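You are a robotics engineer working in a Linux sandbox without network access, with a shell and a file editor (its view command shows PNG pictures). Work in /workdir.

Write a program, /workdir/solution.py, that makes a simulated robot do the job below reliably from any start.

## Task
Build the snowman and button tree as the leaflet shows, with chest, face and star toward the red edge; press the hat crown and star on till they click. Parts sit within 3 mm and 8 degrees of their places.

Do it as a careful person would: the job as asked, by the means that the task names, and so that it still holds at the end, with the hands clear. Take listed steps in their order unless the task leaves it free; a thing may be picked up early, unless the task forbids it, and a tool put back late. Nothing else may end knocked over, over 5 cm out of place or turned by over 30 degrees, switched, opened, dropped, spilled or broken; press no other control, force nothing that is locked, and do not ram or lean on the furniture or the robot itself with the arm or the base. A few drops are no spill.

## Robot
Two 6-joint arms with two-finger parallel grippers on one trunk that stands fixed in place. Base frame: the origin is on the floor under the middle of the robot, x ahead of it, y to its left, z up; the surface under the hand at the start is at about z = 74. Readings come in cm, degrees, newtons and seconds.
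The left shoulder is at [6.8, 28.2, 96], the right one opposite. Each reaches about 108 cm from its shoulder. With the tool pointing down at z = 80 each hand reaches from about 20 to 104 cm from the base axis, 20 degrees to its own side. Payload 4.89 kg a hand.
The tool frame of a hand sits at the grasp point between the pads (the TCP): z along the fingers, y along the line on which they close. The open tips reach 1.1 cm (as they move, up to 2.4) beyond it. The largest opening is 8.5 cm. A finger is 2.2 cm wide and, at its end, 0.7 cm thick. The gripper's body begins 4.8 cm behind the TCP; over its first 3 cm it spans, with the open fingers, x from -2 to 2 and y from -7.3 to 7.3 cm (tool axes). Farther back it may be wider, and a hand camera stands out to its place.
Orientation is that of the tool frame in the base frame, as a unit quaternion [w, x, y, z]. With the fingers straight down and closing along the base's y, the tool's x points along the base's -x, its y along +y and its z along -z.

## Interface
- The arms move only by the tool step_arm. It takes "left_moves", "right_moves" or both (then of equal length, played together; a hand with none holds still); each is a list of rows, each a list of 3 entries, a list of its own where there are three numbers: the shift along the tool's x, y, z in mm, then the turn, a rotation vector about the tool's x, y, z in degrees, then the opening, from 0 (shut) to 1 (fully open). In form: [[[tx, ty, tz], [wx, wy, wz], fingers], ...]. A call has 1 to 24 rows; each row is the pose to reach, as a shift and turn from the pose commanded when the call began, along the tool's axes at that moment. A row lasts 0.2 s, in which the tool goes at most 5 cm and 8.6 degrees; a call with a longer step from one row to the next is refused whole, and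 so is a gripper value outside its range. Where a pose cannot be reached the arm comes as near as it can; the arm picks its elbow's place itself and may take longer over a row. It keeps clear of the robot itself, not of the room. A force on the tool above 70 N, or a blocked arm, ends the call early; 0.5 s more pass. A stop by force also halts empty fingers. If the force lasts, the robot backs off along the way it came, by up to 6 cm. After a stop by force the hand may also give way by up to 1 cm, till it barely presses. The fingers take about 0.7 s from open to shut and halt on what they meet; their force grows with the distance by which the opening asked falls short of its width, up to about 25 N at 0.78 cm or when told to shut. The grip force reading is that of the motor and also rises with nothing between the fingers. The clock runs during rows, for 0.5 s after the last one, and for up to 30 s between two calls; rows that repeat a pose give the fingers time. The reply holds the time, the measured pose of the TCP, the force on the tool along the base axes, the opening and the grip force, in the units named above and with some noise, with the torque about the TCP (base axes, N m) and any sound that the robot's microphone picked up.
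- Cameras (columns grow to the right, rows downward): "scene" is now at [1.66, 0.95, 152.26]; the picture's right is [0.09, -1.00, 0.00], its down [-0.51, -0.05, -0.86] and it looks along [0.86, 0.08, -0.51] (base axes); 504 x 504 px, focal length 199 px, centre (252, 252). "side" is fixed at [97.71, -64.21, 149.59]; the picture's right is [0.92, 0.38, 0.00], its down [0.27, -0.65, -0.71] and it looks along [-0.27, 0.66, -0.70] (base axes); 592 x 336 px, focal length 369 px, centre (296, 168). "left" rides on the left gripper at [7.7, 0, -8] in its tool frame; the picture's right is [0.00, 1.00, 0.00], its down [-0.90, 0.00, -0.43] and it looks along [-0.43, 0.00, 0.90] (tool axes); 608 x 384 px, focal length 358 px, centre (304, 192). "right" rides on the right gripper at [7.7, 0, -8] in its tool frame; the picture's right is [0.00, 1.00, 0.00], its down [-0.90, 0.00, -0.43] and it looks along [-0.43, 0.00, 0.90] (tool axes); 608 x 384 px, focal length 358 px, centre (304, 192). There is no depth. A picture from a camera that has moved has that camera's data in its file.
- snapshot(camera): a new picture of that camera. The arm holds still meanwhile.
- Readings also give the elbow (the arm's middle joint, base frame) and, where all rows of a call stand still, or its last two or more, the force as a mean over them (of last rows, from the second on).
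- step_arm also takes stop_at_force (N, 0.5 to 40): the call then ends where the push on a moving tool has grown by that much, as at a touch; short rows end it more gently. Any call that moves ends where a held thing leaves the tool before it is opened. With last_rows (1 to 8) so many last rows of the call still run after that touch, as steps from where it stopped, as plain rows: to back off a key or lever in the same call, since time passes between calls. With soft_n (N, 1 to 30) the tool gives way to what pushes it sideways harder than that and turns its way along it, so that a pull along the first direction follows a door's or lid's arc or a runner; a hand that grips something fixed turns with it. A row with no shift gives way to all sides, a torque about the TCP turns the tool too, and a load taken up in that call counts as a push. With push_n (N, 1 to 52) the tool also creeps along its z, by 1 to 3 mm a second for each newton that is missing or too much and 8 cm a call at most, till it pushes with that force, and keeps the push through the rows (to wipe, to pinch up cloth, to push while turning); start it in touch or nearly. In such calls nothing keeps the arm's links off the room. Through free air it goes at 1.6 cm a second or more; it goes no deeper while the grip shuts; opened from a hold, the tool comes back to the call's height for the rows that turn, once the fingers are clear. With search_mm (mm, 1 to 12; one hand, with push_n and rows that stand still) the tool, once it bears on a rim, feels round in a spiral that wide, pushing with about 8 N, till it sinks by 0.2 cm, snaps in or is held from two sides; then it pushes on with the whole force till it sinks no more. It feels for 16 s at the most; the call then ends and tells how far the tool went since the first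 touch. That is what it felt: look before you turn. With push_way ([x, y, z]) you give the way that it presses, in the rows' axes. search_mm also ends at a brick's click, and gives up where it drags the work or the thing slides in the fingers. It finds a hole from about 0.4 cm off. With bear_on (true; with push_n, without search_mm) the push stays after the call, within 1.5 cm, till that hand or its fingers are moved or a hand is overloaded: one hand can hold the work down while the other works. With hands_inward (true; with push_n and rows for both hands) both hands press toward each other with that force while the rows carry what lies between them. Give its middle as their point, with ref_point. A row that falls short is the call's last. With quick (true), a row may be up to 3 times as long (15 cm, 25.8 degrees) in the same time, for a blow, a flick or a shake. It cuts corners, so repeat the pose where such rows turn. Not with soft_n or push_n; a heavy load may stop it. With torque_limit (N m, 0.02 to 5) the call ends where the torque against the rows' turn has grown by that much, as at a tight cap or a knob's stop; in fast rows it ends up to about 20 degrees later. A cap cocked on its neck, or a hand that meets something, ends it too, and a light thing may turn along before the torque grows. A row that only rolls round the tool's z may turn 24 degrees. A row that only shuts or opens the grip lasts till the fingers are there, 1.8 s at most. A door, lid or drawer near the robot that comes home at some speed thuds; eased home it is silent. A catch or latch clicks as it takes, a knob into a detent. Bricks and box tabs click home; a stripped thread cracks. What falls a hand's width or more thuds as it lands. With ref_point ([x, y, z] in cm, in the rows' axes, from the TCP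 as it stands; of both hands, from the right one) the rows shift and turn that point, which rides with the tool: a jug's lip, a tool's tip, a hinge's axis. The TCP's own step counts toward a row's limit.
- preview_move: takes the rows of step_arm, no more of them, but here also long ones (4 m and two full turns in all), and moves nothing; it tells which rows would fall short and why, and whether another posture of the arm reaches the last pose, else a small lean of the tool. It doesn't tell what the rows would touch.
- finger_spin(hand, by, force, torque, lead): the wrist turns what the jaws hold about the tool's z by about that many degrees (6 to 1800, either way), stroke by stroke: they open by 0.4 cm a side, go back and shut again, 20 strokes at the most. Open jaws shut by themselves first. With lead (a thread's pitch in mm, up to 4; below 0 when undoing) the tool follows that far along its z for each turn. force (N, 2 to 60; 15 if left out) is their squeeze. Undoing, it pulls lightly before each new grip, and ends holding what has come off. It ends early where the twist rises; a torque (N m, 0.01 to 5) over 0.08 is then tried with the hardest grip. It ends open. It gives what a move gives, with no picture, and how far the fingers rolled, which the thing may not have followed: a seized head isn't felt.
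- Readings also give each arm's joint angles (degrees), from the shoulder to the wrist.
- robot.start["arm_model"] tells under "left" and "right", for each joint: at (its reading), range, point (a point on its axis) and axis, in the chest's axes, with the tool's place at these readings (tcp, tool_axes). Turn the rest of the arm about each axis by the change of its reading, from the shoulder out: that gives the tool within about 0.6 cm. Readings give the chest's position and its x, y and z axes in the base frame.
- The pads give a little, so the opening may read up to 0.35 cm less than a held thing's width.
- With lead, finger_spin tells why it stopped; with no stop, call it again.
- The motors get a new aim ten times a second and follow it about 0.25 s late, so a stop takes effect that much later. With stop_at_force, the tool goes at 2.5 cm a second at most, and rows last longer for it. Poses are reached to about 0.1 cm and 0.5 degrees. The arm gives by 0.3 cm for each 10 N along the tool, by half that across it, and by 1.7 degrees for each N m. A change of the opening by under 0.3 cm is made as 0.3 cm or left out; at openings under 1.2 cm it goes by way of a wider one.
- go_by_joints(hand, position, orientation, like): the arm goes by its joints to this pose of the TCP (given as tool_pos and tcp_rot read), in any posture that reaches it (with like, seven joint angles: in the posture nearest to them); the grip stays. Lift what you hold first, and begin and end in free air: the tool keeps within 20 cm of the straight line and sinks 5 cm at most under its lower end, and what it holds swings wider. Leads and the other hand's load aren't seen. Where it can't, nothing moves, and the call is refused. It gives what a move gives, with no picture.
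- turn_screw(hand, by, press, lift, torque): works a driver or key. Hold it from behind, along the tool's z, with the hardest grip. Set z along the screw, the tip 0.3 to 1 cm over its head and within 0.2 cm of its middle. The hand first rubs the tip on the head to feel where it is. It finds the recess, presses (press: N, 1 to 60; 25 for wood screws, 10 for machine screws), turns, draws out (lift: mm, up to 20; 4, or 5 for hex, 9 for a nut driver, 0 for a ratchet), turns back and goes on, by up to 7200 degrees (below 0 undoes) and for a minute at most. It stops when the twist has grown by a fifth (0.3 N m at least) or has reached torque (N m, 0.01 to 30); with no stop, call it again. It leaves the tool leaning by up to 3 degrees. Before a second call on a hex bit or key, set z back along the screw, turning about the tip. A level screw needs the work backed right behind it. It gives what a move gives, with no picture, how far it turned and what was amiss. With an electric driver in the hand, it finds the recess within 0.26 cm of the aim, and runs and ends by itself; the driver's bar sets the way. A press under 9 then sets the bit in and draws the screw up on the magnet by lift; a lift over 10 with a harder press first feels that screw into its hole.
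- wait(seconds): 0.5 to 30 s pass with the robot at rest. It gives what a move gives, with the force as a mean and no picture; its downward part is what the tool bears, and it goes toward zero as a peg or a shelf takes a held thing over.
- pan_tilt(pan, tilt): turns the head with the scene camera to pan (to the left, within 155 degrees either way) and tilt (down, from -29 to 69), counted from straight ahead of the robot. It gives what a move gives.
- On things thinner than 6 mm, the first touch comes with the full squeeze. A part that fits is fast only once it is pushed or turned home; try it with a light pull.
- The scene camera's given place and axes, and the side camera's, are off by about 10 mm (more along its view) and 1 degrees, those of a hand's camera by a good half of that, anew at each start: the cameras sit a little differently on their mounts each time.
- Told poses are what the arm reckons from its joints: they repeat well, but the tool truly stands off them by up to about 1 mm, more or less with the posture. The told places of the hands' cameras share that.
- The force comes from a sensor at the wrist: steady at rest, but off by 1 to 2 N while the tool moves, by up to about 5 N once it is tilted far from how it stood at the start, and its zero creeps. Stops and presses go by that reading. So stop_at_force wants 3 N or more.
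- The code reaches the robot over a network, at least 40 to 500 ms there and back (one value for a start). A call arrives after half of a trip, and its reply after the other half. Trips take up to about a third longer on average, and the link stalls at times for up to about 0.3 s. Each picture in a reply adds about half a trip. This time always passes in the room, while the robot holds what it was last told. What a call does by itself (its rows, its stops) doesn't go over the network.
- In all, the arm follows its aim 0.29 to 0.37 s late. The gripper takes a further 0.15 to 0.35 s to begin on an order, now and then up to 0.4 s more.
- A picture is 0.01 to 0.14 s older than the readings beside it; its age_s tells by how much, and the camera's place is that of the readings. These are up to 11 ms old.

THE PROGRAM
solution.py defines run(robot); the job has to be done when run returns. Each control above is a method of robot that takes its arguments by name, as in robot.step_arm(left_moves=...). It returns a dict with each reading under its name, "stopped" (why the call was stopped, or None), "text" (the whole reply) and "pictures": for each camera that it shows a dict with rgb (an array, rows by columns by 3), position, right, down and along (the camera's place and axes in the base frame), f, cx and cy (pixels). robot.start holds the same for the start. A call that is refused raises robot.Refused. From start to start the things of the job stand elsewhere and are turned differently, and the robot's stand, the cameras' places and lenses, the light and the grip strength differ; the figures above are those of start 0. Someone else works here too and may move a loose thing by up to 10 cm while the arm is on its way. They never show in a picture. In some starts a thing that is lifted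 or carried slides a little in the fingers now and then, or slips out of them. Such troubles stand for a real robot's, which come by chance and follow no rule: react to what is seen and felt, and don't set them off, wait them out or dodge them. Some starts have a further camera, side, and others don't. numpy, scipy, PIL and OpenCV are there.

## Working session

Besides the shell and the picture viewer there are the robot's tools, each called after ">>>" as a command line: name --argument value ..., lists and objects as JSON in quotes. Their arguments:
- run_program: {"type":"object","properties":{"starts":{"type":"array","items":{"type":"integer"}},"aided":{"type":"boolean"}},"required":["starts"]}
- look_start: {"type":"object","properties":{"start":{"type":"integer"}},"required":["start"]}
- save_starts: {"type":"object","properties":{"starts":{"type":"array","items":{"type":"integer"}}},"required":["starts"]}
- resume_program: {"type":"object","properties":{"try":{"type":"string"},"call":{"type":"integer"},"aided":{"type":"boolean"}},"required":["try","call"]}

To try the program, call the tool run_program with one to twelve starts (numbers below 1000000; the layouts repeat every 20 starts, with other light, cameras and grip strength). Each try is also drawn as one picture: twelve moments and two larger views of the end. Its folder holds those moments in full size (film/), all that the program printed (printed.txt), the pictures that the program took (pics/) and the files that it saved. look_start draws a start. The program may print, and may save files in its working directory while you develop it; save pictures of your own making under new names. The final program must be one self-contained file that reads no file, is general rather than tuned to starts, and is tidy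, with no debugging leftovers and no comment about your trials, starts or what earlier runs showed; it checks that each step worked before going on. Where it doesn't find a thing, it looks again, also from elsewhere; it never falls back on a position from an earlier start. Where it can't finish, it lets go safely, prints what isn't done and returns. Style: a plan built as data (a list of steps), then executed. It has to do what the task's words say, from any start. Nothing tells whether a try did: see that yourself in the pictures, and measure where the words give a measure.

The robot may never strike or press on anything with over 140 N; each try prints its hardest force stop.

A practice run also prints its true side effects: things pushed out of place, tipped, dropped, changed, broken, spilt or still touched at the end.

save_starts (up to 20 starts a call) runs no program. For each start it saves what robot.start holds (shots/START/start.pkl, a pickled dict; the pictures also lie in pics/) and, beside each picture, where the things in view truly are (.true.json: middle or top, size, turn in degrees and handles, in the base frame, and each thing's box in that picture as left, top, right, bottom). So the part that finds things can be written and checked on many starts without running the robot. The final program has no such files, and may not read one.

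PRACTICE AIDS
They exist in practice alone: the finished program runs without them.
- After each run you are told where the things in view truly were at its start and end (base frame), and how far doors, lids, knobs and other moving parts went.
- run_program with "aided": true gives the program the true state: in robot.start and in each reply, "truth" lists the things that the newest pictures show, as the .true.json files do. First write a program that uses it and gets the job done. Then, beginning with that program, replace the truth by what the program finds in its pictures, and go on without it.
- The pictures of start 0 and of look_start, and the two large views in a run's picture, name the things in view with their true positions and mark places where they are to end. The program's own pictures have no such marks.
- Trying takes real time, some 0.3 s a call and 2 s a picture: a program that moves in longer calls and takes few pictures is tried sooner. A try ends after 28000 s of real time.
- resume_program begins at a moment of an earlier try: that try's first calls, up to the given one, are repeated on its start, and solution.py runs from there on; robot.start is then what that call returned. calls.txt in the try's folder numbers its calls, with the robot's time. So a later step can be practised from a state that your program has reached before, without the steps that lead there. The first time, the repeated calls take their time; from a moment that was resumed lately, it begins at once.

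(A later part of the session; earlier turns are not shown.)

>>> run_program --starts '[1200,1201,1203,1204,1205,1207,1209,1210,1211,1214,1216,1219]'

```text
start 1200: the program ran to its end; ended at 772 s after 376 calls; force stops 0; side effects: none; picture: runs/035_start1200/film.png
truly, at the start (base frame, cm): snow board middle [82.3, -0.4, 82.6], turned -176.0 degrees; large snowball middle [74.5, 29.8, 76.7], turned -90.0 degrees; snowman chest middle [83.7, 29.8, 76.3], turned -90.0 degrees; scarf ring middle [65.3, 38.3, 75.0], turned -90.0 degrees; snowman head middle [64.6, 21.3, 76.0], turned -90.0 degrees; hat brim middle [74.5, 21.3, 74.9], turned -90.0 degrees; hat band middle [85.3, 37.7, 74.9], turned -47.0 degrees; tree trunk middle [74.5, -15.7, 75.6], turned -90.0 degrees; widest green tree button middle [74.5, -24.2, 75.0], turned -90.0 degrees; widest teal tree button middle [65.3, -15.7, 75.0], turned -90.0 degrees; large green tree button middle [84.2, -28.1, 75.0], turned -119.0 degrees; large teal tree button middle [65.3, -32.7, 75.0], turned -90.0 degrees; medium green tree button middle [90.9, -18.1, 74.5], turned -116.0 degrees; medium teal tree button middle [74.5, -32.7, 75.0], turned -90.0 degrees; small green tree button middle [65.3, -24.2, 75.0], turned -90.0 degrees; small teal tree button middle [85.9, 18.5, 75.0], turned 20.0 degrees
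truly, at the end (base frame, cm): snow board middle [82.4, -0.7, 82.6], turned -176.0 degrees; large snowball middle [88.1, -1.6, 78.2], turned -88.0 degrees; snowman chest middle [88.1, -1.5, 82.2], turned -176.0 degrees; scarf ring middle [88.1, -1.5, 84.6], turned -156.0 degrees; snowman head middle [88.0, -0.9, 86.6], turned -177.0 degrees; hat brim middle [88.0, -1.5, 88.5], turned -79.0 degrees; hat band middle [88.0, -1.5, 89.4], turned -76.0 degrees; tree trunk middle [76.9, -2.4, 77.1], turned -88.0 degrees; widest green tree button middle [76.9, -2.2, 78.7], turned -76.0 degrees; widest teal tree button middle [76.9, -2.3, 79.8], turned -93.0 degrees; large green tree button middle [76.9, -2.3, 80.9], turned -85.0 degrees; large teal tree button middle [76.9, -2.3, 82.0], turned -87.0 degrees; medium green tree button middle [76.9, -2.3, 83.1], turned -111.0 degrees; medium teal tree button middle [76.9, -2.3, 84.2], turned -66.0 degrees; small green tree button middle [76.9, -2.2, 85.3], turned -56.0 degrees; small teal tree button middle [77.0, -2.3, 86.4], turned 4.0 degrees
The snowman and the tree are built. (t 765.9 call 375)

start 1201: the program ran to its end; ended at 809 s after 426 calls; force stops 0; side effects: none; picture: runs/035_start1201/film.png
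truly, at the start (base frame, cm): snow board middle [58.7, -1.5, 82.6], turned -84.0 degrees; large snowball middle [54.3, 24.9, 76.7], turned -88.0 degrees; snowman chest middle [63.5, 25.2, 76.3], turned -88.0 degrees; scarf ring middle [44.8, 33.1, 75.0], turned -88.0 degrees; snowman head middle [44.8, 16.1, 76.0], turned -88.0 degrees; hat brim middle [54.6, 16.4, 74.9], turned -88.0 degrees; hat band middle [63.2, 33.7, 74.9], turned -88.0 degrees; tree trunk middle [54.5, -20.7, 75.6], turned -90.0 degrees; widest green tree button middle [54.5, -29.2, 75.0], turned -90.0 degrees; widest teal tree button middle [45.3, -20.7, 75.0], turned -90.0 degrees; large green tree button middle [71.4, -18.2, 74.5], turned 125.0 degrees; large teal tree button middle [45.3, -37.7, 75.0], turned -90.0 degrees; medium green tree button middle [83.7, -24.7, 74.5], turned 6.0 degrees; medium teal tree button middle [54.5, -37.7, 75.0], turned -90.0 degrees; small green tree button middle [45.3, -29.2, 75.0], turned -90.0 degrees; small teal tree button middle [63.8, 16.7, 75.0], turned -88.0 degrees
truly, at the end (base frame, cm): snow board middle [58.7, -1.4, 82.6], turned -84.0 degrees; large snowball middle [59.3, 4.2, 78.2], turned -170.0 degrees; snowman chest middle [59.3, 4.2, 82.2], turned -84.0 degrees; scarf ring middle [59.3, 4.2, 84.6], turned -140.0 degrees; snowman head middle [58.6, 4.2, 86.6], turned -84.0 degrees; hat brim middle [59.3, 4.3, 88.5], turned -102.0 degrees; hat band middle [59.3, 4.2, 89.4], turned -103.0 degrees; tree trunk middle [60.5, -6.8, 77.1], turned -74.0 degrees; widest green tree button middle [60.6, -6.9, 78.7], turned -65.0 degrees; widest teal tree button middle [60.5, -6.8, 79.8], turned -83.0 degrees; large green tree button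 middle [60.5, -7.0, 80.9], turned 161.0 degrees; large teal tree button middle [60.4, -6.9, 82.0], turned -103.0 degrees; medium green tree button middle [60.5, -6.8, 83.1], turned 53.0 degrees; medium teal tree button middle [60.5, -6.8, 84.2], turned -75.0 degrees; small green tree button middle [60.5, -6.8, 85.3], turned -90.0 degrees; small teal tree button middle [60.5, -6.8, 86.4], turned -69.0 degrees
snowball: the snowball slipped out of the fingers; trying again (t 207.8 call 91)
snowball: the snowball did not go down its post; trying again (t 274.5 call 125)
snowball: the snowball did not go down its post; trying again (t 301.6 call 146)
The snowman and the tree are built. (t 804.7 call 425)

start 1203: the program ran to its end; ended at 798 s after 376 calls; force stops 0; side effects: none; picture: runs/035_start1203/film.png
truly, at the start (base frame, cm): snow board middle [73.9, 2.5, 82.6], turned 133.0 degrees; large snowball middle [74.2, 31.0, 76.7], turned -90.0 degrees; snowman chest middle [83.4, 31.0, 76.3], turned -90.0 degrees; scarf ring middle [65.0, 39.5, 75.0], turned -90.0 degrees; snowman head middle [64.3, 22.5, 76.0], turned -90.0 degrees; hat brim middle [74.1, 22.5, 74.9], turned -90.0 degrees; hat band middle [83.4, 39.5, 74.9], turned -90.0 degrees; tree trunk middle [73.2, -18.8, 75.6], turned -98.0 degrees; widest green tree button middle [72.0, -27.2, 75.0], turned -98.0 degrees; widest teal tree button middle [64.0, -17.6, 75.0], turned -98.0 degrees; large green tree button middle [102.7, -22.3, 74.5], turned -46.0 degrees; large teal tree button middle [61.8, -34.4, 75.0], turned -98.0 degrees; medium green tree button middle [94.7, -9.1, 74.5], turned 176.0 degrees; medium teal tree button middle [70.9, -35.7, 75.0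], turned -98.0 degrees; small green tree button middle [62.9, -26.0, 75.0], turned -98.0 degrees; small teal tree button middle [88.8, 14.8, 74.5], turned 113.0 degrees
truly, at the end (base frame, cm): snow board middle [73.8, 2.4, 82.6], turned 134.0 degrees; large snowball middle [76.8, -2.5, 78.2], turned -83.0 degrees; snowman chest middle [76.8, -2.4, 82.2], turned 134.0 degrees; scarf ring middle [76.8, -2.5, 84.6], turned -157.0 degrees; snowman head middle [77.4, -2.0, 86.6], turned 134.0 degrees; hat brim middle [76.8, -2.5, 88.5], turned -126.0 degrees; hat band middle [76.8, -2.5, 89.4], turned -145.0 degrees; tree trunk middle [69.0, 5.5, 77.1], turned -64.0 degrees; widest green tree button middle [69.1, 5.5, 78.7], turned -64.0 degrees; widest teal tree button middle [69.1, 5.5, 79.8], turned -73.0 degrees; large green tree button middle [69.1, 5.5, 80.9], turned -61.0 degrees; large teal tree button middle [69.1, 5.6, 82.0], turned -55.0 degrees; medium green tree button middle [69.0, 5.5, 83.1], turned 169.0 degrees; medium teal tree button middle [69.1, 5.5, 84.2], turned -55.0 degrees; small green tree button middle [69.1, 5.6, 85.3], turned -63.0 degrees; small teal tree button middle [69.1, 5.5, 86.4], turned 77.0 degrees
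The snowman and the tree are built. (t 793.8 call 375)

start 1204: the program ran to its end; ended at 953 s after 410 calls; force stops 0; side effects: none; picture: runs/035_start1204/film.png
truly, at the start (base frame, cm): snow board middle [59.4, -4.8, 82.6], turned -169.0 degrees; large snowball middle [54.8, 23.4, 76.7], turned -86.0 degrees; snowman chest middle [63.9, 24.1, 76.3], turned -86.0 degrees; scarf ring middle [45.0, 31.3, 75.0], turned -86.0 degrees; snowman head middle [45.5, 14.2, 76.0], turned -86.0 degrees; hat brim middle [55.4, 15.0, 74.9], turned -86.0 degrees; hat band middle [63.1, 31.3, 74.9], turned 24.0 degrees; tree trunk middle [53.9, -21.8, 75.6], turned -98.0 degrees; widest green tree button middle [52.6, -30.2, 75.0], turned -98.0 degrees; widest teal tree button middle [44.8, -20.5, 75.0], turned -98.0 degrees; large green tree button middle [63.5, -31.8, 75.0], turned -11.0 degrees; large teal tree button middle [42.3, -37.3, 75.0], turned -98.0 degrees; medium green tree button middle [82.4, -20.6, 74.5], turned 69.0 degrees; medium teal tree button middle [51.4, -38.6, 75.0], turned -98.0 degrees; small green tree button middle [43.5, -28.9, 75.0], turned -98.0 degrees; small teal tree button middle [65.7, 14.2, 75.0], turned -49.0 degrees
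truly, at the end (base frame, cm): snow board middle [59.3, -4.9, 82.6], turned -169.0 degrees; large snowball middle [64.9, -5.0, 78.2], turned -93.0 degrees; snowman chest middle [64.9, -4.9, 82.2], turned -169.0 degrees; scarf ring middle [64.9, -4.9, 84.6], turned -136.0 degrees; snowman head middle [64.9, -4.4, 86.6], turned -169.0 degrees; hat brim middle [64.9, -5.0, 88.5], turned -114.0 degrees; hat band middle [64.9, -4.9, 89.4], turned -25.0 degrees; tree trunk middle [54.0, -7.0, 77.1], turned -67.0 degrees; widest green tree button middle [54.0, -7.0, 78.7], turned -97.0 degrees; widest teal tree button middle [54.0, -7.1, 79.8], turned -89.0 degrees; large green tree button middle [54.0, -7.1, 80.9], turned 20.0 degrees; large teal tree button middle [54.0, -7.1, 82.0], turned -57.0 degrees; medium green tree button middle [53.9, -7.1, 83.1], turned 40.0 degrees; medium teal tree button middle [54.1, -7.1, 84.2], turned -92.0 degrees; small green tree button middle [54.0, -7.0, 85.3], turned -67.0 degrees; small teal tree button middle [53.9, -7.1, 86.4], turned -99.0 degrees
star: the star did not go down its post; trying again (t 864.2 call 365)
star: the star did not go down its post; trying again (t 901.1 call 386)
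The snowman and the tree are built. (t 948.5 call 409)

start 1205: the program ran to its end; ended at 664 s after 365 calls; force stops 0; side effects: none; picture: runs/035_start1205/film.png
truly, at the start (base frame, cm): snow board middle [62.4, 3.4, 82.6], turned -51.0 degrees; large snowball middle [64.3, 32.0, 76.7], turned -93.0 degrees; snowman chest middle [74.4, 31.1, 76.3], turned -56.0 degrees; scarf ring middle [55.5, 40.9, 75.0], turned -93.0 degrees; snowman head middle [54.0, 24.0, 76.0], turned -93.0 degrees; hat brim middle [63.9, 23.5, 74.9], turned -93.0 degrees; hat band middle [73.9, 40.0, 74.9], turned -93.0 degrees; tree trunk middle [64.5, -15.7, 75.6], turned -90.0 degrees; widest green tree button middle [64.5, -24.2, 75.0], turned -90.0 degrees; widest teal tree button middle [55.3, -15.7, 75.0], turned -90.0 degrees; large green tree button middle [74.6, -23.1, 75.0], turned 173.0 degrees; large teal tree button middle [55.3, -32.7, 75.0], turned -90.0 degrees; medium green tree button middle [85.3, -22.1, 74.5], turned 144.0 degrees; medium teal tree button middle [64.5, -32.7, 75.0], turned -90.0 degrees; small green tree button middle [55.3, -24.2, 75.0], turned -90.0 degrees; small teal tree button middle [73.1, 23.1, 75.0], turned -93.0 degrees
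truly, at the end (base frame, cm): snow board middle [62.3, 3.5, 82.6], turned -50.0 degrees; large snowball middle [59.6, 8.5, 78.2], turned -84.0 degrees; snowman chest middle [59.7, 8.5, 82.2], turned -51.0 degrees; scarf ring middle [59.6, 8.6, 84.6], turned -103.0 degrees; snowman head middle [59.1, 8.1, 86.6], turned -51.0 degrees; hat brim middle [59.6, 8.6, 88.5], turned -103.0 degrees; hat band middle [59.6, 8.6, 89.4], turned -103.0 degrees; tree trunk middle [66.9, 0.0, 77.1], turned -71.0 degrees; widest green tree button middle [66.9, 0.0, 78.7], turned -84.0 degrees; widest teal tree button middle [66.8, 0.0, 79.8], turned -91.0 degrees; large green tree button middle [66.8, 0.0, 80.9], turned -177.0 degrees; large teal tree button middle [66.8, 0.0, 82.0], turned -90.0 degrees; medium green tree button middle [66.8, 0.0, 83.1], turned 164.0 degrees; medium teal tree button middle [66.8, 0.0, 84.2], turned -79.0 degrees; small green tree button middle [66.8, 0.0, 85.3], turned -91.0 degrees; small teal tree button middle [66.8, 0.0, 86.4], turned -114.0 degrees
The snowman and the tree are built. (t 659.9 call 364)

start 1207: the program ran to its end; ended at 852 s after 387 calls; force stops 0; side effects: none; picture: runs/035_start1207/film.png
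truly, at the start (base frame, cm): snow board middle [66.6, 2.1, 82.6], turned -91.0 degrees; large snowball middle [59.4, 30.3, 76.7], turned -96.0 degrees; snowman chest middle [68.5, 29.3, 76.3], turned -96.0 degrees; scarf ring middle [51.1, 39.8, 75.0], turned -96.0 degrees; snowman head middle [48.7, 22.9, 76.0], turned -96.0 degrees; hat brim middle [58.5, 21.9, 74.9], turned -96.0 degrees; hat band middle [71.2, 37.0, 74.9], turned 172.0 degrees; tree trunk middle [59.5, -15.7, 75.6], turned -90.0 degrees; widest green tree button middle [59.5, -24.2, 75.0], turned -90.0 degrees; widest teal tree button middle [50.3, -15.7, 75.0], turned -90.0 degrees; large green tree button middle [84.8, -13.7, 74.5], turned -34.0 degrees; large teal tree button middle [50.3, -32.7, 75.0], turned -90.0 degrees; medium green tree button middle [68.1, -26.7, 75.0], turned 92.0 degrees; medium teal tree button middle [59.5, -32.7, 75.0], turned -90.0 degrees; small green tree button middle [50.3, -24.2, 75.0], turned -90.0 degrees; small teal tree button middle [68.3, 19.1, 75.0], turned 25.0 degrees
truly, at the end (base frame, cm): snow board middle [66.5, 2.3, 82.6], turned -92.0 degrees; large snowball middle [67.9, 7.9, 78.2], turned -117.0 degrees; snowman chest middle [68.0, 7.9, 82.2], turned -92.0 degrees; scarf ring middle [68.0, 7.9, 84.6], turned -148.0 degrees; snowman head middle [67.3, 7.9, 86.6], turned -91.0 degrees; hat brim middle [67.9, 7.9, 88.5], turned -89.0 degrees; hat band middle [67.9, 7.9, 89.4], turned 120.0 degrees; tree trunk middle [67.6, -3.2, 77.1], turned -92.0 degrees; widest green tree button middle [67.5, -3.2, 78.7], turned -82.0 degrees; widest teal tree button middle [67.6, -3.2, 79.8], turned -102.0 degrees; large green tree button middle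 [67.5, -3.2, 80.9], turned 14.0 degrees; large teal tree button middle [67.5, -3.2, 82.0], turned -96.0 degrees; medium green tree button middle [67.5, -3.2, 83.1], turned 109.0 degrees; medium teal tree button middle [67.5, -3.2, 84.2], turned -83.0 degrees; small green tree button middle [67.6, -3.3, 85.3], turned -101.0 degrees; small teal tree button middle [67.5, -3.3, 86.4], turned 13.0 degrees
The snowman and the tree are built. (t 847.8 call 386)

start 1209: the program ran to its end; ended at 728 s after 374 calls; force stops 0; side effects: none; picture: runs/035_start1209/film.png
truly, at the start (base frame, cm): snow board middle [62.3, -1.5, 82.6], turned 8.0 degrees; large snowball middle [65.0, 28.0, 76.7], turned -89.0 degrees; snowman chest middle [74.7, 26.2, 76.3], turned 9.0 degrees; scarf ring middle [55.6, 36.3, 75.0], turned -89.0 degrees; snowman head middle [55.3, 19.3, 76.0], turned -89.0 degrees; hat brim middle [65.1, 19.5, 74.9], turned -89.0 degrees; hat band middle [77.4, 34.1, 74.9], turned 96.0 degrees; tree trunk middle [63.5, -24.4, 75.6], turned -92.0 degrees; widest green tree button middle [63.3, -32.9, 75.0], turned -92.0 degrees; widest teal tree button middle [54.3, -24.1, 75.0], turned -92.0 degrees; large green tree button middle [72.7, -24.6, 75.0], turned -92.0 degrees; large teal tree button middle [53.9, -41.1, 75.0], turned -92.0 degrees; medium green tree button middle [81.6, -22.1, 74.5], turned 178.0 degrees; medium teal tree button middle [63.1, -41.4, 75.0], turned -92.0 degrees; small green tree button middle [54.1, -32.6, 75.0], turned -92.0 degrees; small teal tree button middle [74.3, 19.6, 75.0], turned -89.0 degrees
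truly, at the end (base frame, cm): snow board middle [62.1, -1.5, 82.6], turned 9.0 degrees; large snowball middle [56.4, -1.2, 78.2], turned -87.0 degrees; snowman chest middle [56.4, -1.2, 82.2], turned 9.0 degrees; scarf ring middle [56.4, -1.2, 84.6], turned -109.0 degrees; snowman head middle [56.4, -1.8, 86.6], turned 9.0 degrees; hat brim middle [56.3, -1.2, 88.5], turned -110.0 degrees; hat band middle [56.3, -1.2, 89.4], turned 42.0 degrees; tree trunk middle [67.4, 0.5, 77.1], turned -83.0 degrees; widest green tree button middle [67.4, 0.6, 78.7], turned -72.0 degrees; widest teal tree button middle [67.4, 0.6, 79.8], turned -92.0 degrees; large green tree button middle [67.3, 0.6, 80.9], turned -83.0 degrees; large teal tree button middle [67.3, 0.6, 82.0], turned -82.0 degrees; medium green tree button middle [67.4, 0.6, 83.1], turned -154.0 degrees; medium teal tree button middle [67.4, 0.6, 84.2], turned -60.0 degrees; small green tree button middle [67.4, 0.6, 85.3], turned -83.0 degrees; small teal tree button middle [67.4, 0.6, 86.4], turned -110.0 degrees
chest: the chest is no longer under the fingers; trying again (t 227.4 call 105)
The snowman and the tree are built. (t 721.3 call 372)

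start 1210: the program ran to its end; ended at 797 s after 395 calls; force stops 0; side effects: none; picture: runs/035_start1210/film.png
truly, at the start (base frame, cm): snow board middle [78.7, 2.2, 82.6], turned 0.0 degrees; large snowball middle [72.6, 31.0, 76.7], turned -98.0 degrees; snowman chest middle [84.1, 31.2, 76.3], turned -141.0 degrees; scarf ring middle [64.8, 40.7, 75.0], turned -98.0 degrees; snowman head middle [61.6, 24.0, 76.0], turned -98.0 degrees; hat brim middle [71.4, 22.6, 74.9], turned -98.0 degrees; hat band middle [83.6, 39.1, 74.9], turned -83.0 degrees; tree trunk middle [71.4, -14.1, 75.6], turned -78.0 degrees; widest green tree button middle [73.2, -22.4, 75.0], turned -78.0 degrees; widest teal tree button middle [62.4, -16.0, 75.0], turned -78.0 degrees; large green tree button middle [83.4, -18.4, 75.0], turned 16.0 degrees; large teal tree button middle [66.0, -32.6, 75.0], turned -78.0 degrees; medium green tree button middle [83.5, -26.4, 75.0], turned -85.0 degrees; medium teal tree button middle [74.9, -30.7, 75.0], turned -78.0 degrees; small green tree button middle [64.2, -24.3, 75.0], turned -78.0 degrees; small teal tree button middle [83.8, 19.1, 75.0], turned -98.0 degrees
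truly, at the end (base frame, cm): snow board middle [78.6, 2.0, 82.6], turned 0.0 degrees; large snowball middle [72.9, 3.1, 78.2], turned -117.0 degrees; snowman chest middle [72.9, 3.1, 82.2], turned -1.0 degrees; scarf ring middle [72.9, 3.1, 84.6], turned -169.0 degrees; snowman head middle [72.9, 2.5, 86.6], turned 0.0 degrees; hat brim middle [73.0, 3.1, 88.5], turned -108.0 degrees; hat band middle [72.9, 3.1, 89.4], turned -127.0 degrees; tree trunk middle [84.2, 3.2, 77.1], turned -98.0 degrees; widest green tree button middle [84.1, 3.2, 78.7], turned -88.0 degrees; widest teal tree button middle [84.1, 3.2, 79.8], turned -107.0 degrees; large green tree button middle [84.2, 3.2, 80.9], turned 16.0 degrees; large teal tree button middle [84.1, 3.3, 82.0], turned -88.0 degrees; medium green tree button middle [84.2, 3.2, 83.1], turned -84.0 degrees; medium teal tree button middle [84.1, 3.3, 84.2], turned -78.0 degrees; small green tree button middle [84.1, 3.2, 85.3], turned -108.0 degrees; small teal tree button middle [84.1, 3.2, 86.4], turned -99.0 degrees
The snowman and the tree are built. (t 791.4 call 394)

start 1211: the program ran to its end; ended at 867 s after 379 calls; force stops 0; side effects: none; picture: runs/035_start1211/film.png
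truly, at the start (base frame, cm): snow board middle [72.9, 3.9, 82.6], turned -161.0 degrees; large snowball middle [69.2, 30.1, 76.7], turned -87.0 degrees; snowman chest middle [79.8, 30.5, 76.3], turned -87.0 degrees; scarf ring middle [59.6, 38.1, 75.0], turned -87.0 degrees; snowman head middle [59.9, 21.1, 76.0], turned -87.0 degrees; hat brim middle [69.7, 21.6, 74.9], turned -87.0 degrees; hat band middle [78.0, 39.1, 74.9], turned -87.0 degrees; tree trunk middle [69.5, -15.7, 75.6], turned -90.0 degrees; widest green tree button middle [69.5, -24.2, 75.0], turned -90.0 degrees; widest teal tree button middle [60.3, -15.7, 75.0], turned -90.0 degrees; large green tree button middle [92.5, -15.0, 74.5], turned 82.0 degrees; large teal tree button middle [60.3, -32.7, 75.0], turned -90.0 degrees; medium green tree button middle [81.0, -14.0, 75.0], turned 126.0 degrees; medium teal tree button middle [69.5, -32.7, 75.0], turned -90.0 degrees; small green tree button middle [60.3, -24.2, 75.0], turned -90.0 degrees; small teal tree button middle [80.1, 20.1, 75.0], turned 147.0 degrees
truly, at the end (base frame, cm): snow board middle [72.9, 3.9, 82.6], turned -161.0 degrees; large snowball middle [78.6, 4.6, 78.2], turned -87.0 degrees; snowman chest middle [78.5, 4.6, 82.2], turned -160.0 degrees; scarf ring middle [78.6, 4.6, 84.6], turned -136.0 degrees; snowman head middle [78.4, 5.2, 86.6], turned -161.0 degrees; hat brim middle [78.6, 4.6, 88.5], turned -118.0 degrees; hat band middle [78.6, 4.6, 89.4], turned -138.0 degrees; tree trunk middle [68.0, 0.9, 77.1], turned -62.0 degrees; widest green tree button middle [67.9, 0.9, 78.7], turned -71.0 degrees; widest teal tree button middle [68.0, 0.9, 79.8], turned -89.0 degrees; large green tree button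 middle [68.0, 0.9, 80.9], turned 121.0 degrees; large teal tree button middle [68.1, 0.9, 82.0], turned -70.0 degrees; medium green tree button middle [68.1, 0.9, 83.1], turned 156.0 degrees; medium teal tree button middle [68.0, 0.9, 84.2], turned -71.0 degrees; small green tree button middle [68.0, 0.9, 85.3], turned -89.0 degrees; small teal tree button middle [68.1, 0.9, 86.4], turned 126.0 degrees
The snowman and the tree are built. (t 862.6 call 378)

start 1214: the program ran to its end; ended at 823 s after 430 calls; force stops 0; side effects: none; picture: runs/035_start1214/film.png
truly, at the start (base frame, cm): snow board middle [55.7, -1.2, 82.6], turned 25.0 degrees; large snowball middle [55.5, 23.9, 76.7], turned -91.0 degrees; snowman chest middle [64.7, 23.8, 76.3], turned -91.0 degrees; scarf ring middle [46.4, 32.5, 75.0], turned -91.0 degrees; snowman head middle [45.6, 15.5, 76.0], turned -91.0 degrees; hat brim middle [55.4, 15.4, 74.9], turned -91.0 degrees; hat band middle [64.8, 32.3, 74.9], turned -91.0 degrees; tree trunk middle [53.2, -19.9, 75.6], turned -94.0 degrees; widest green tree button middle [52.6, -28.4, 75.0], turned -94.0 degrees; widest teal tree button middle [44.0, -19.3, 75.0], turned -94.0 degrees; large green tree button middle [76.9, -14.3, 74.5], turned 7.0 degrees; large teal tree button middle [42.9, -36.3, 75.0], turned -94.0 degrees; medium green tree button middle [64.1, -39.4, 75.0], turned -5.0 degrees; medium teal tree button middle [52.1, -36.9, 75.0], turned -94.0 degrees; small green tree button middle [43.5, -27.8, 75.0], turned -94.0 degrees; small teal tree button middle [67.9, 12.5, 75.0], turned -62.0 degrees
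truly, at the end (base frame, cm): snow board middle [55.7, -0.9, 82.6], turned 26.0 degrees; large snowball middle [50.0, -2.3, 78.2], turned -91.0 degrees; snowman chest middle [50.2, -2.2, 82.2], turned 26.0 degrees; scarf ring middle [50.1, -2.2, 84.6], turned -124.0 degrees; snowman head middle [50.3, -2.8, 86.6], turned 26.0 degrees; hat brim middle [50.1, -2.2, 88.5], turned -104.0 degrees; hat band middle [50.1, -2.2, 89.4], turned -105.0 degrees; tree trunk middle [60.2, 2.7, 77.1], turned -78.0 degrees; widest green tree button middle [60.1, 2.7, 78.7], turned -77.0 degrees; widest teal tree button middle [60.2, 2.7, 79.8], turned -97.0 degrees; large green tree button middle [60.1, 2.7, 80.9], turned 33.0 degrees; large teal tree button middle [60.1, 2.7, 82.0], turned -87.0 degrees; medium green tree button middle [60.1, 2.7, 83.1], turned 1.0 degrees; medium teal tree button middle [60.1, 2.7, 84.2], turned -78.0 degrees; small green tree button middle [60.1, 2.7, 85.3], turned -110.0 degrees; small teal tree button middle [60.1, 2.6, 86.4], turned -85.0 degrees
star: the star did not go down its post; trying again (t 755.2 call 385)
star: the star did not go down its post; trying again (t 782.1 call 406)
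The snowman and the tree are built. (t 819.3 call 429)

start 1216: the program ran to its end; ended at 730 s after 371 calls; force stops 0; side effects: none; picture: runs/035_start1216/film.png
truly, at the start (base frame, cm): snow board middle [55.1, 8.5, 82.6], turned 27.0 degrees; large snowball middle [54.1, 35.2, 76.7], turned -91.0 degrees; snowman chest middle [63.3, 35.0, 76.3], turned -91.0 degrees; scarf ring middle [45.1, 43.9, 75.0], turned -91.0 degrees; snowman head middle [44.0, 26.9, 76.0], turned -91.0 degrees; hat brim middle [53.9, 26.7, 74.9], turned -91.0 degrees; hat band middle [63.5, 43.5, 74.9], turned -91.0 degrees; tree trunk middle [50.6, -12.9, 75.6], turned -87.0 degrees; widest green tree button middle [51.1, -21.4, 75.0], turned -87.0 degrees; widest teal tree button middle [41.4, -13.5, 75.0], turned -87.0 degrees; large green tree button middle [75.3, -20.5, 74.5], turned -89.0 degrees; large teal tree button middle [42.5, -30.5, 75.0], turned -87.0 degrees; medium green tree button middle [75.5, -6.3, 74.5], turned -29.0 degrees; medium teal tree button middle [51.6, -29.9, 75.0], turned -87.0 degrees; small green tree button middle [41.9, -22.0, 75.0], turned -87.0 degrees; small teal tree button middle [63.1, 26.5, 75.0], turned -91.0 degrees
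truly, at the end (base frame, cm): snow board middle [55.2, 8.5, 82.6], turned 27.0 degrees; large snowball middle [49.7, 7.0, 78.2], turned -110.0 degrees; snowman chest middle [49.6, 7.1, 82.2], turned 27.0 degrees; scarf ring middle [49.6, 7.1, 84.6], turned -90.0 degrees; snowman head middle [50.0, 6.5, 86.6], turned 27.0 degrees; hat brim middle [49.6, 7.0, 88.5], turned -114.0 degrees; hat band middle [49.6, 7.0, 89.4], turned -109.0 degrees; tree trunk middle [59.6, 12.1, 77.1], turned -81.0 degrees; widest green tree button middle [59.6, 12.2, 78.7], turned -78.0 degrees; widest teal tree button middle [59.6, 12.2, 79.8], turned -99.0 degrees; large green tree button middle [59.6, 12.1, 80.9], turned -71.0 degrees; large teal tree button middle [59.6, 12.2, 82.0], turned -97.0 degrees; medium green tree button middle [59.6, 12.1, 83.1], turned -12.0 degrees; medium teal tree button middle [59.6, 12.2, 84.2], turned -89.0 degrees; small green tree button middle [59.7, 12.1, 85.3], turned -99.0 degrees; small teal tree button middle [59.6, 12.1, 86.4], turned -102.0 degrees
The snowman and the tree are built. (t 726.8 call 370)

start 1219: the program ran to its end; ended at 994 s after 428 calls; force stops 0; side effects: none; picture: runs/035_start1219/film.png
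truly, at the start (base frame, cm): snow board middle [72.6, -1.0, 82.6], turned -9.0 degrees; large snowball middle [69.5, 24.8, 76.7], turned -90.0 degrees; snowman chest middle [78.7, 24.8, 76.3], turned -90.0 degrees; scarf ring middle [60.3, 33.3, 75.0], turned -90.0 degrees; snowman head middle [59.6, 16.3, 76.0], turned -90.0 degrees; hat brim middle [69.5, 16.3, 74.9], turned -90.0 degrees; hat band middle [78.7, 33.3, 74.9], turned -90.0 degrees; tree trunk middle [68.6, -23.9, 75.6], turned -94.0 degrees; widest green tree button middle [67.9, -32.4, 75.0], turned -94.0 degrees; widest teal tree button middle [59.4, -23.2, 75.0], turned -94.0 degrees; large green tree button middle [77.8, -24.6, 75.0], turned -94.0 degrees; large teal tree button middle [58.1, -40.1, 75.0], turned -94.0 degrees; medium green tree button middle [86.4, -31.6, 74.5], turned -37.0 degrees; medium teal tree button middle [67.3, -40.8, 75.0], turned -94.0 degrees; small green tree button middle [58.8, -31.7, 75.0], turned -94.0 degrees; small teal tree button middle [77.8, 15.0, 75.0], turned 87.0 degrees
truly, at the end (base frame, cm): snow board middle [72.6, -1.1, 82.6], turned -9.0 degrees; large snowball middle [67.3, 0.9, 78.2], turned -122.0 degrees; snowman chest middle [67.3, 0.9, 82.2], turned -10.0 degrees; scarf ring middle [67.3, 0.9, 84.6], turned -140.0 degrees; snowman head middle [67.3, 0.3, 86.6], turned -9.0 degrees; hat brim middle [67.4, 0.9, 88.5], turned -99.0 degrees; hat band middle [67.3, 0.9, 89.4], turned -120.0 degrees; tree trunk middle [78.4, -0.8, 77.1], turned -104.0 degrees; widest green tree button middle [78.3, -0.7, 78.7], turned -100.0 degrees; widest teal tree button middle [78.3, -0.8, 79.8], turned -124.0 degrees; large green tree button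 middle [78.3, -0.7, 80.9], turned -103.0 degrees; large teal tree button middle [78.4, -0.8, 82.0], turned -102.0 degrees; medium green tree button middle [78.4, -0.8, 83.1], turned 4.0 degrees; medium teal tree button middle [78.3, -0.8, 84.2], turned -74.0 degrees; small green tree button middle [78.3, -0.7, 85.3], turned -113.0 degrees; small teal tree button middle [78.4, -0.9, 86.4], turned 87.0 degrees
star: the star slipped out of the fingers; trying again (t 681.4 call 351)
star: the star slipped out of the fingers; trying again (t 722.9 call 367)
star: the fingers did not get down to the star; trying again (t 770.3 call 379)
star: the star is no longer under the fingers; trying again (t 797.6 call 385)
star: the star is no longer under the fingers; trying again (t 828.4 call 392)
star: the star is no longer under the fingers; trying again (t 859.9 call 399)
star: the star is no longer under the fingers; trying again (t 892.4 call 406)
star: the star is no longer under the fingers; trying again (t 928.2 call 413)
star: the star is no longer under the fingers; trying again (t 959.5 call 420)
star: the star is no longer under the fingers; trying again (t 991.2 call 427)
Stopped because the star is not in its place. Not in place: star. (t 991.2 call 427)
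```

```bash
cd /workdir && for s in 1204 1214; do echo == $s; grep -B9 -A1 "star: the star did" runs/035_start$s/dbg.txt | cut -c1-140 | grep -vE "feel|in hand"; done; echo == 1201; grep -B4 -A1 "snowball: the snowball" runs/035_start1201/dbg.txt | cut -c1-140;  echo == 1219; sed -n '/^star [0-9]/,$p' runs/035_start1219/dbg.txt | cut -c1-150 | head -70; python rv.py 035_start1219 | tr '|' '\n' | grep "star" | tr '\n' '|'
```

```text
== 1204
   down True left 1.72 of 1.4 [0.41 0.02 0.5 ] lag [-0.03  0.03]
   down True left 1.53 of 1.4 [-0.69  0.14  0.4 ] lag [-0.03  0.03]
   down True left 0.78 of 1.4 [-1.65 -0.59  3.9 ] lag [-0.03  0.03]
   down True left 0.7 of 1.4 [-1.18 -0.78  4.5 ] lag [-0.03  0.03]
star: the star did not go down its post; trying again
--
   down True left 0.74 of 1.4 [-0.76  0.25  3.8 ] lag [ 0.02 -0.04]
   down True left 0.73 of 1.4 [-0.77  0.76  4.  ] lag [ 0.02 -0.04]
   down True left 0.74 of 1.4 [-0.45  0.8   3.4 ] lag [ 0.02 -0.04]
   down True left 0.69 of 1.4 [-0.78  0.16  4.  ] lag [ 0.02 -0.04]
star: the star did not go down its post; trying again
   put down [ 58.6 -24.2  74.5] 180.0 0.0 0
== 1214
   down True left 0.69 of 1.4 [0.22 0.45 0.5 ] lag [-0.02 -0.04]
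   down True left 0.7 of 1.4 [0.17 0.58 0.9 ] lag [-0.02 -0.04]
   down True left 0.69 of 1.4 [0.18 0.14 0.8 ] lag [-0.02 -0.04]
   down True left 0.68 of 1.4 [0.25 0.99 1.4 ] lag [-0.02 -0.04]
star: the star did not go down its post; trying again
--
   down True left 0.68 of 1.4 [-0.18  0.54  1.7 ] lag [0.02 0.02]
   down True left 0.67 of 1.4 [0.54 0.18 1.1 ] lag [0.02 0.02]
   down True left 0.68 of 1.4 [0.45 0.   1.8 ] lag [0.02 0.02]
   down True left 0.67 of 1.4 [ 0.54 -0.04  1.8 ] lag [0.02 0.02]
star: the star did not go down its post; trying again
   put down [ 58.6 -20.8  74.5] 30.0 0.0 0
== 1201
   at False [ 0.01  0.05 -0.05]
   gap 5.29 [0.7 0.2 0.1]
    heard: thud t 206.1 call 90
   stopped: stopped in row 6 (left hand): the held thing left the tool; the commanded pose is now the  [54.31 24.67 96.97] [1.1 0.1 0. ] 3.0
snowball: the snowball slipped out of the fingers; trying again
   unmoved 0.0
--
   down True left 13.87 of 14.12 [0.69 0.94 1.2 ] lag [-0.07 -0.01]
   feel [0.81 2.05 4.6 ]
   down True left 13.87 of 14.12 [0.27 0.55 0.9 ] lag [-0.07 -0.01]
   feel [0.71 0.63 4.7 ]
snowball: the snowball did not go down its post; trying again
   in hand snowball ((0.63), 132, ([-0.03, -0.06,  0.  ,  0.  ,  0.  , -0.  ])) ((0.63), 132, ([-0.03, -0.05,  0.  ,  0.  ,  0.  , -0.  ]))
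--
   down True left 13.78 of 14.12 [1.05 1.09 0.8 ] lag [0.06 0.01]
   feel [0.62 0.16 4.2 ]
   down True left 13.76 of 14.12 [0.66 0.39 0.5 ] lag [0.06 0.01]
   feel [2.17 0.76 4.8 ]
snowball: the snowball did not go down its post; trying again
   put down [55.8 32.3 74.4] 30.0 0.0 0
== 1219
star 605.5
   sight star 0.91 [ 93.95 -15.96  74.75] 91.6 88.5 [-0.01  0.02  0.03]
   take star right cost 1.4 heading 182.0 lean -51.0 4.0 5.6
   pregrip 0.98 116 [ 0.17 -0.03  0.18]
   at False [-0.01  0.03  0.02]
   gap 4.04 [-2.2 -1.4 -0.1]
   put down [ 62.7 -23.6  75.4] 60.0 95.0 0.013815159061013563
   sight star 0.92 [ 62.67 -23.47  75.55] 59.6 95.8 [-0.02  0.1   0.08]
   take star right cost 0.2 heading -30.0 lean 46.0 4.0 5.6
   pregrip 0.95 107 [ 0.01 -0.01 -0.  ]
   at False [-0.02 -0.02 -0.01]
   gap 4.0 [1.8 0.8 0. ]
   put down [ 60.4 -29.4  74.5] 0.0 0.0 0
star: the star slipped out of the fingers; trying again
   sight star 0.37 [ 60.89 -30.73  75.52] -66.2 95.5 [-1.76 -2.32 -1.67]
   sight star 0.38 [ 61.07 -30.63  75.49] -67.9 94.7 [-1.61 -2.16 -1.68]
   track board 0.0 0 [0. 0. 0.]
   track blue tray 0.0 0 [ 0.  0. -0.]
   track tan tray 1.0 112 [0.1  0.11 0.02]
   sight star 0.91 [ 60.46 -30.83  75.59] -63.8 96.3 [0.04 0.04 0.02]
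   take star right cost 0.5 heading -154.0 lean 39.0 4.0 5.6
   pregrip 0.96 106 [-0.03 -0.05 -0.14]
   at False [-0.01 -0.01  0.02]
   gap 4.0 [-1.5 -1.8 -0.2]
   put down [ 60.5 -30.8  74.5] 60.0 0.0 0
   stopped: stopped in row 6 (right hand): the held thing left the tool; the commanded pose is now the [ 57.3  -32.64  81.96] [-1.6 -1.6 -0.2] 0.72
star: the star slipped out of the fingers; trying again
   sight star 0.0 [ 52.61 -31.05  75.43] 80.0 95.0 [-3.77  0.55  0.79]
   sight star 0.0 [ 53.81 -32.71  75.43] 80.0 95.0 [-2.57 -1.11  0.79]
   track board 0.0 0 [0. 0. 0.]
   track blue tray 0.0 0 [ 0.  0. -0.]
   track tan tray 1.0 108 [-0.01 -0.3   0.05]
   sight star 0.73 [ 53.7  -31.04  75.03] -74.2 95.6 [0.18 0.05 0.01]
   take star right cost 2.4 heading -164.0 lean 46.0 4.0 5.6
   pregrip 0.81 106 [-0.04  0.11 -0.02]
   off None [ 0.03 -0.02  0.65]
star: the fingers did not get down to the star; trying again
   sight star 0.78 [ 53.66 -30.94  75.03] -73.1 95.6 [-0.03  0.05 -0.  ]
   take star right cost 3.5 heading 197.0 lean -46.0 4.0 5.6
   pregrip 0.43 107 [ 0.35 -0.02 -0.05]
star: the star is no longer under the fingers; trying again
   sight star 0.73 [ 53.66 -30.96  75.06] -73.5 95.9 [0.   0.   0.02]
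   take star right cost 3.5 heading 197.0 lean -46.0 4.0 5.6
   pregrip 0.44 108 [ 0.22 -0.15 -0.01]
star: the star is no longer under the fingers; trying again
   sight star 0.75 [ 53.67 -30.94  75.03] -73.2 95.6 [ 0.01  0.01 -0.02]
   take star right cost 3.5 heading 197.0 lean -46.0 4.0 5.6
   pregrip 0.41 108 [ 0.21 -0.07  0.06]
star: the star is no longer under the fingers; trying again
   sight star 0.82 [ 53.71 -30.99  75.01] -73.7 95.3 [ 0.03 -0.03 -0.01]
   take star right cost 3.5 heading 196.0 lean -45.0 4.0 5.6
   pregrip 0.45 108 [ 0.22 -0.02 -0.01]
star: the star is no longer under the fingers; trying again
   unmoved 0.75
   sight star 0.86 [ 53.7  -30.96  75.08] -73.8 96.1 [-0.01  0.04  0.03]
   take star right cost 3.5 heading 196.0 lean -46.0 4.0 5.6
   pregrip 0.42 108 [ 0.09 -0.12 -0.02]
star: the star is no longer under the fingers; trying again
   sight star 0.76 [ 53.67 -30.95  75.03] -73.1 95.6 [-0.02 -0.02 -0.02]
   take star right cost 3.5 heading 197.0 lean -46.0 4.0 5.6
   pregrip 0.42 108 [ 0.22 -0.11 -0.02]
star: the star is no longer under the fingers; trying again
   sight star 0.76 [ 53.69 -30.93  75.04] -73.1 95.7 [0.01 0.02 0.  ]
   take star right cost 3.5 heading 197.0 lean -46.0 4.0 5.6
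   pregrip 0.45 106 [ 0.3  -0.05 -0.03]
star: the star is no longer under the fingers; trying again
Stopped because the star is not in its place. Not in place: star.
   real 1524 cpu 249
 107 look star c333 | 108 pregrip star c336 | 109 look star c344 | 110 pregrip star c346 | 111 look star c354 | 112 look star c356 | 114 look star c361 | 115 pregrip star c363 | 116 look star c369 | 117 look star c371 | 119 look star c375 | 120 pregrip star c377 | 121 look star c381 | 122 pregrip star c384 | 123 look star c388 | 124 pregrip star c391 | 125 look star c395 | 126 pregrip star c398 | 127 look star c402 | 128 pregrip star c405 | 129 look star c409 | 130 pregrip star c412 | 131 look star c416 | 132 pregrip star c419 | 133 look star c423 | 134 pregrip star c426|
```

```bash
cd /workdir && python rv.py 035_start1219 "[110,111,115,119,120,122]"; awk '$1>=346 && $1<=352 || $1>=363 && $1<=367 || $1>=377 && $1<=379' runs/035_start1219/moves.txt | sed 's/"right joints allow[^"]*"//' | cut -c1-260; for s in 1204 1214; do sed -n '/^star [0-9]/,$p' runs/035_start$s/dbg.txt | grep -vE "feel|track|down True left 0.[67]" | cut -c1-150; done
```

```text
347 669.8 right 14 [-44.0, -0.0, 44.0] 0.66 [66.5, -25.75, 77.03] 5.64 [1.3, 0.5, 0.6] [-4.5, 53.2, 0.0, 68.8, 79.3, 72.0, 18.8] []
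348 671.9 right 1 [-0.0, 0.0, -0.0] 0.0 [66.46, -25.75, 77.05] 4.0 [1.8, 0.8, 0.0] [-4.5, 53.1, 0.0, 68.9, 79.3, 71.8, 18.6] []
349 677.2 right 23 [64.0, -46.0, -1.0] 0.0 [60.38, -27.48, 81.7] 3.88 [-0.3, 0.7, 0.7] [19.2, 37.8, 0.0, 99.3, 116.3, 136.4, 117.5] []
350 679.7 right 9 [23.0, 1.0, 19.0] 0.0 [60.4, -27.46, 78.88] 2.04 [-0.2, 0.8, 0.0] [19.2, 40.8, 0.0, 99.5, 119.3, 136.4, 117.6] [, "stopped in row 9 (right hand): the force on the tool changed by as much as was asked; the commanded pose now lies on the row's 
351 681.4 right 1 [0.0, -0.0, 0.0] 0.61 [60.4, -27.46, 78.88] 5.24 [-0.2, 0.8, 0.2] [19.2, 40.8, 0.0, 99.5, 119.3, 136.4, 117.6] []
352 685.9 right 14 [-134.0, 16.0, -93.0] 1.0 [62.12, -29.04, 95.19] 8.52 [0.6, 1.3, 0.1] [9.5, 30.5, 0.0, 79.1, 82.9, 114.0, 60.1] []
364 717.5 right 14 [-39.0, -0.0, 47.0] 0.66 [56.69, -32.68, 77.15] 5.64 [-2.1, -1.9, 0.1] [-17.4, 37.1, 0.0, 142.5, 210.4, 63.9, 143.7] []
365 719.6 right 1 [-0.0, 0.0, -0.0] 0.0 [56.7, -32.69, 77.15] 4.0 [-1.5, -1.8, -0.2] [-17.3, 37.0, 0.0, 142.5, 210.4, 64.2, 143.7] []
366 721.4 right 13 [42.0, 6.0, -14.0] 0.0 [57.3, -32.64, 81.96] 0.72 [-1.6, -1.6, -0.2] [-13.3, 26.1, 0.0, 141.9, 201.1, 71.9, 129.0] [, 'stopped in row 6 (right hand): the held thing left the tool; the commanded pose is now the measured one']
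367 722.9 right 1 [-0.0, 0.0, 0.0] 0.61 [57.31, -32.65, 81.98] 5.24 [-1.9, -1.7, 0.0] [-13.3, 26.1, 0.0, 141.9, 201.0, 71.9, 128.9] []
378 769.0 right 14 [-43.0, -0.0, 43.0] 0.66 [49.44, -32.27, 77.19] 5.64 [-2.3, -1.9, -0.4] [-18.9, 50.2, 0.0, 154.8, 244.9, 65.9, 154.0] ["right hand out of reach, approached as far as the arm can: row 13 (row 13: the arm would meet the robot's body; short by 
379 770.3 right 3 [43.0, 0.0, -42.0] 0.66 [49.42, -32.22, 83.11] 5.64 [-1.8, -1.7, -0.7] [-18.8, 31.5, 0.0, 157.6, 229.4, 65.9, 154.2] []
star 773.2
   sight star 0.91 [ 66.31 -27.27  75.44] -135.5 94.3 [-0.09 -0.1  -0.02]
   take star right cost 0.3 heading -225.0 lean 44.0 4.0 5.6
   pregrip 0.95 105 [-0.02 -0.02 -0.01]
   at False [0.01 0.   0.06]
   gap 4.03 [-0.1 -0.3  0.8]
   put down [ 58.6 -27.2  74.5] 120.0 0.0 0
   sight star 0.85 [ 58.41 -27.19  74.45] 117.0 0.0 [-0.16  0.01 -0.  ]
   take star right cost 0.1 heading -63.0 lean 33.0 1.2 2.8
   pregrip 0.86 56 [0.01 0.02 0.  ]
   at False [ 0.01 -0.    0.03]
   gap 1.22 [ 0.2  0.5 -0.1]
   in hand star ((0.48), 23, ([ 0.03,  0.02, -0.  , -0.  , -0.  ,  0.  ])) ((0.48), 23, ([ 0.03,  0.01, -0.  , -0.  , -0.  ,  0.  ]))
   tip 1.0 8 [ 0.05 -0.03]
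   place star heading 11.0 lean 33.0 short 0 cost 0.1
   down True left 1.71 of 1.4 [-0.39  0.59  1.6 ] lag [-0.03  0.03]
   down True left 1.72 of 1.4 [0.41 0.02 0.5 ] lag [-0.03  0.03]
   down True left 1.53 of 1.4 [-0.69  0.14  0.4 ] lag [-0.03  0.03]
star: the star did not go down its post; trying again
   in hand star ((0.54), 21, ([ 0.13,  0.  ,  0.  , -0.  , -0.  ,  0.  ])) ((0.55), 21, ([ 0.13,  0.  ,  0.  , -0.  , -0.  ,  0.  ]))
   tip 1.0 8 [ 0.04 -0.03]
   place star heading 11.0 lean 33.0 short 0 cost 0.1
star: the star did not go down its post; trying again
   put down [ 58.6 -24.2  74.5] 180.0 0.0 0
   sight star 0.86 [ 58.53 -24.19  74.45] -0.5 0.0 [-0.04  0.01 -0.  ]
   take star right cost 0.1 heading -0.0 lean 33.0 1.2 2.8
   pregrip 0.84 55 [-0.04  0.02  0.  ]
   at False [ 0.02 -0.05  0.04]
   gap 1.22 [ 0.3  1.1 -1.3]
   in hand star ((0.49), 22, ([0.  , 0.01, 0.  , 0.  , 0.  , 0.  ])) ((0.44), 22, ([0.  , 0.01, 0.  , 0.  , 0.  , 0.  ]))
   tip 1.0 8 [ 0.05 -0.02]
   place star heading 11.0 lean 33.0 short 0 cost 0.1
   down True left 0.27 of 1.4 [-0.29  0.06  1.6 ] lag [ 0.   -0.03]
   press 12 True 0.19 [0.  0.7 1.6]
    heard: snap t 941.1 call 404
   press 20 True 0.07 [-0.9  0.2  0.6]
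   verify star 0.85 38 [ 0.02 -0.03  0.53  0.    0.    0.8 ]
The snowman and the tree are built.
   real 1478 cpu 103
star 670.5
   sight star 0.91 [ 73.02 -29.95  75.  ] -27.9 95.0 [-0.08  0.03 -0.02]
   take star right cost 1.1 heading -118.0 lean 45.0 4.0 5.6
   pregrip 0.94 109 [-0.02 -0.03 -0.04]
   at False [-0.01 -0.02 -0.  ]
   gap 4.03 [-0.1 -0.2  1.6]
   put down [ 58.6 -29.8  74.5] 60.0 0.0 0
   sight star 0.93 [ 58.57 -29.67  74.48] 59.0 0.0 [-0.03  0.14 -0.  ]
   take star right cost 0.1 heading 59.0 lean 33.0 1.2 2.8
   pregrip 0.97 56 [-0.01 -0.01  0.  ]
   at False [ 0.04 -0.03 -0.  ]
   gap 1.2 [ 0.3 -0.7 -0.8]
   in hand star ((0.68), 20, ([ 0.27, -0.  ,  0.  , -0.  , -0.  ,  0.  ])) ((1.0), 9, ([ 0.51, -0.  ,  0.  , -0.  , -0.  ,  0.  ]))
   tip 0.0 0 [0. 0.]
   place star heading 26.0 lean 33.0 short 0 cost 0.3
star: the star did not go down its post; trying again
   in hand star ((1.0), 9, ([-0.,  0.,  0.,  0.,  0., -0.])) ((1.0), 9, ([-0.,  0.,  0.,  0.,  0., -0.]))
   tip 0.0 0 [0. 0.]
   place star heading 26.0 lean 33.0 short 0 cost 0.3
star: the star did not go down its post; trying again
   put down [ 58.6 -20.8  74.5] 30.0 0.0 0
   sight star 0.91 [ 58.49 -20.81  74.48] 29.5 0.0 [-0.11 -0.   -0.  ]
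   take star right cost 0.1 heading 30.0 lean 33.0 1.2 2.8
   pregrip 0.96 58 [ 0.05 -0.02  0.01]
   at False [-0.1  -0.01 -0.  ]
   gap 1.2 [ 0.1 -0.5 -0.5]
   in hand star ((0.95), 21, ([ 0.03,  0.  , -0.  ,  0.  ,  0.  ,  0.  ])) ((0.95), 21, ([ 0.03,  0.  , -0.  ,  0.  ,  0.  ,  0.  ]))
   tip 0.0 0 [0. 0.]
   place star heading 26.0 lean 33.0 short 0 cost 0.5
   down False left 0.24 of 1.4 [ 0.63 -0.31  4.6 ] lag [-0.05 -0.05]
   press 12 True 0.2 [0.1 0.1 1.1]
    heard: snap t 813.6 call 424
   press 20 True 0.07 [-0.4 -0.1  0.1]
   verify star 0.92 33 [0.01 0.02 0.21 0.   0.   0.2 ]
The snowman and the tree are built.
   real 1379 cpu 116
```

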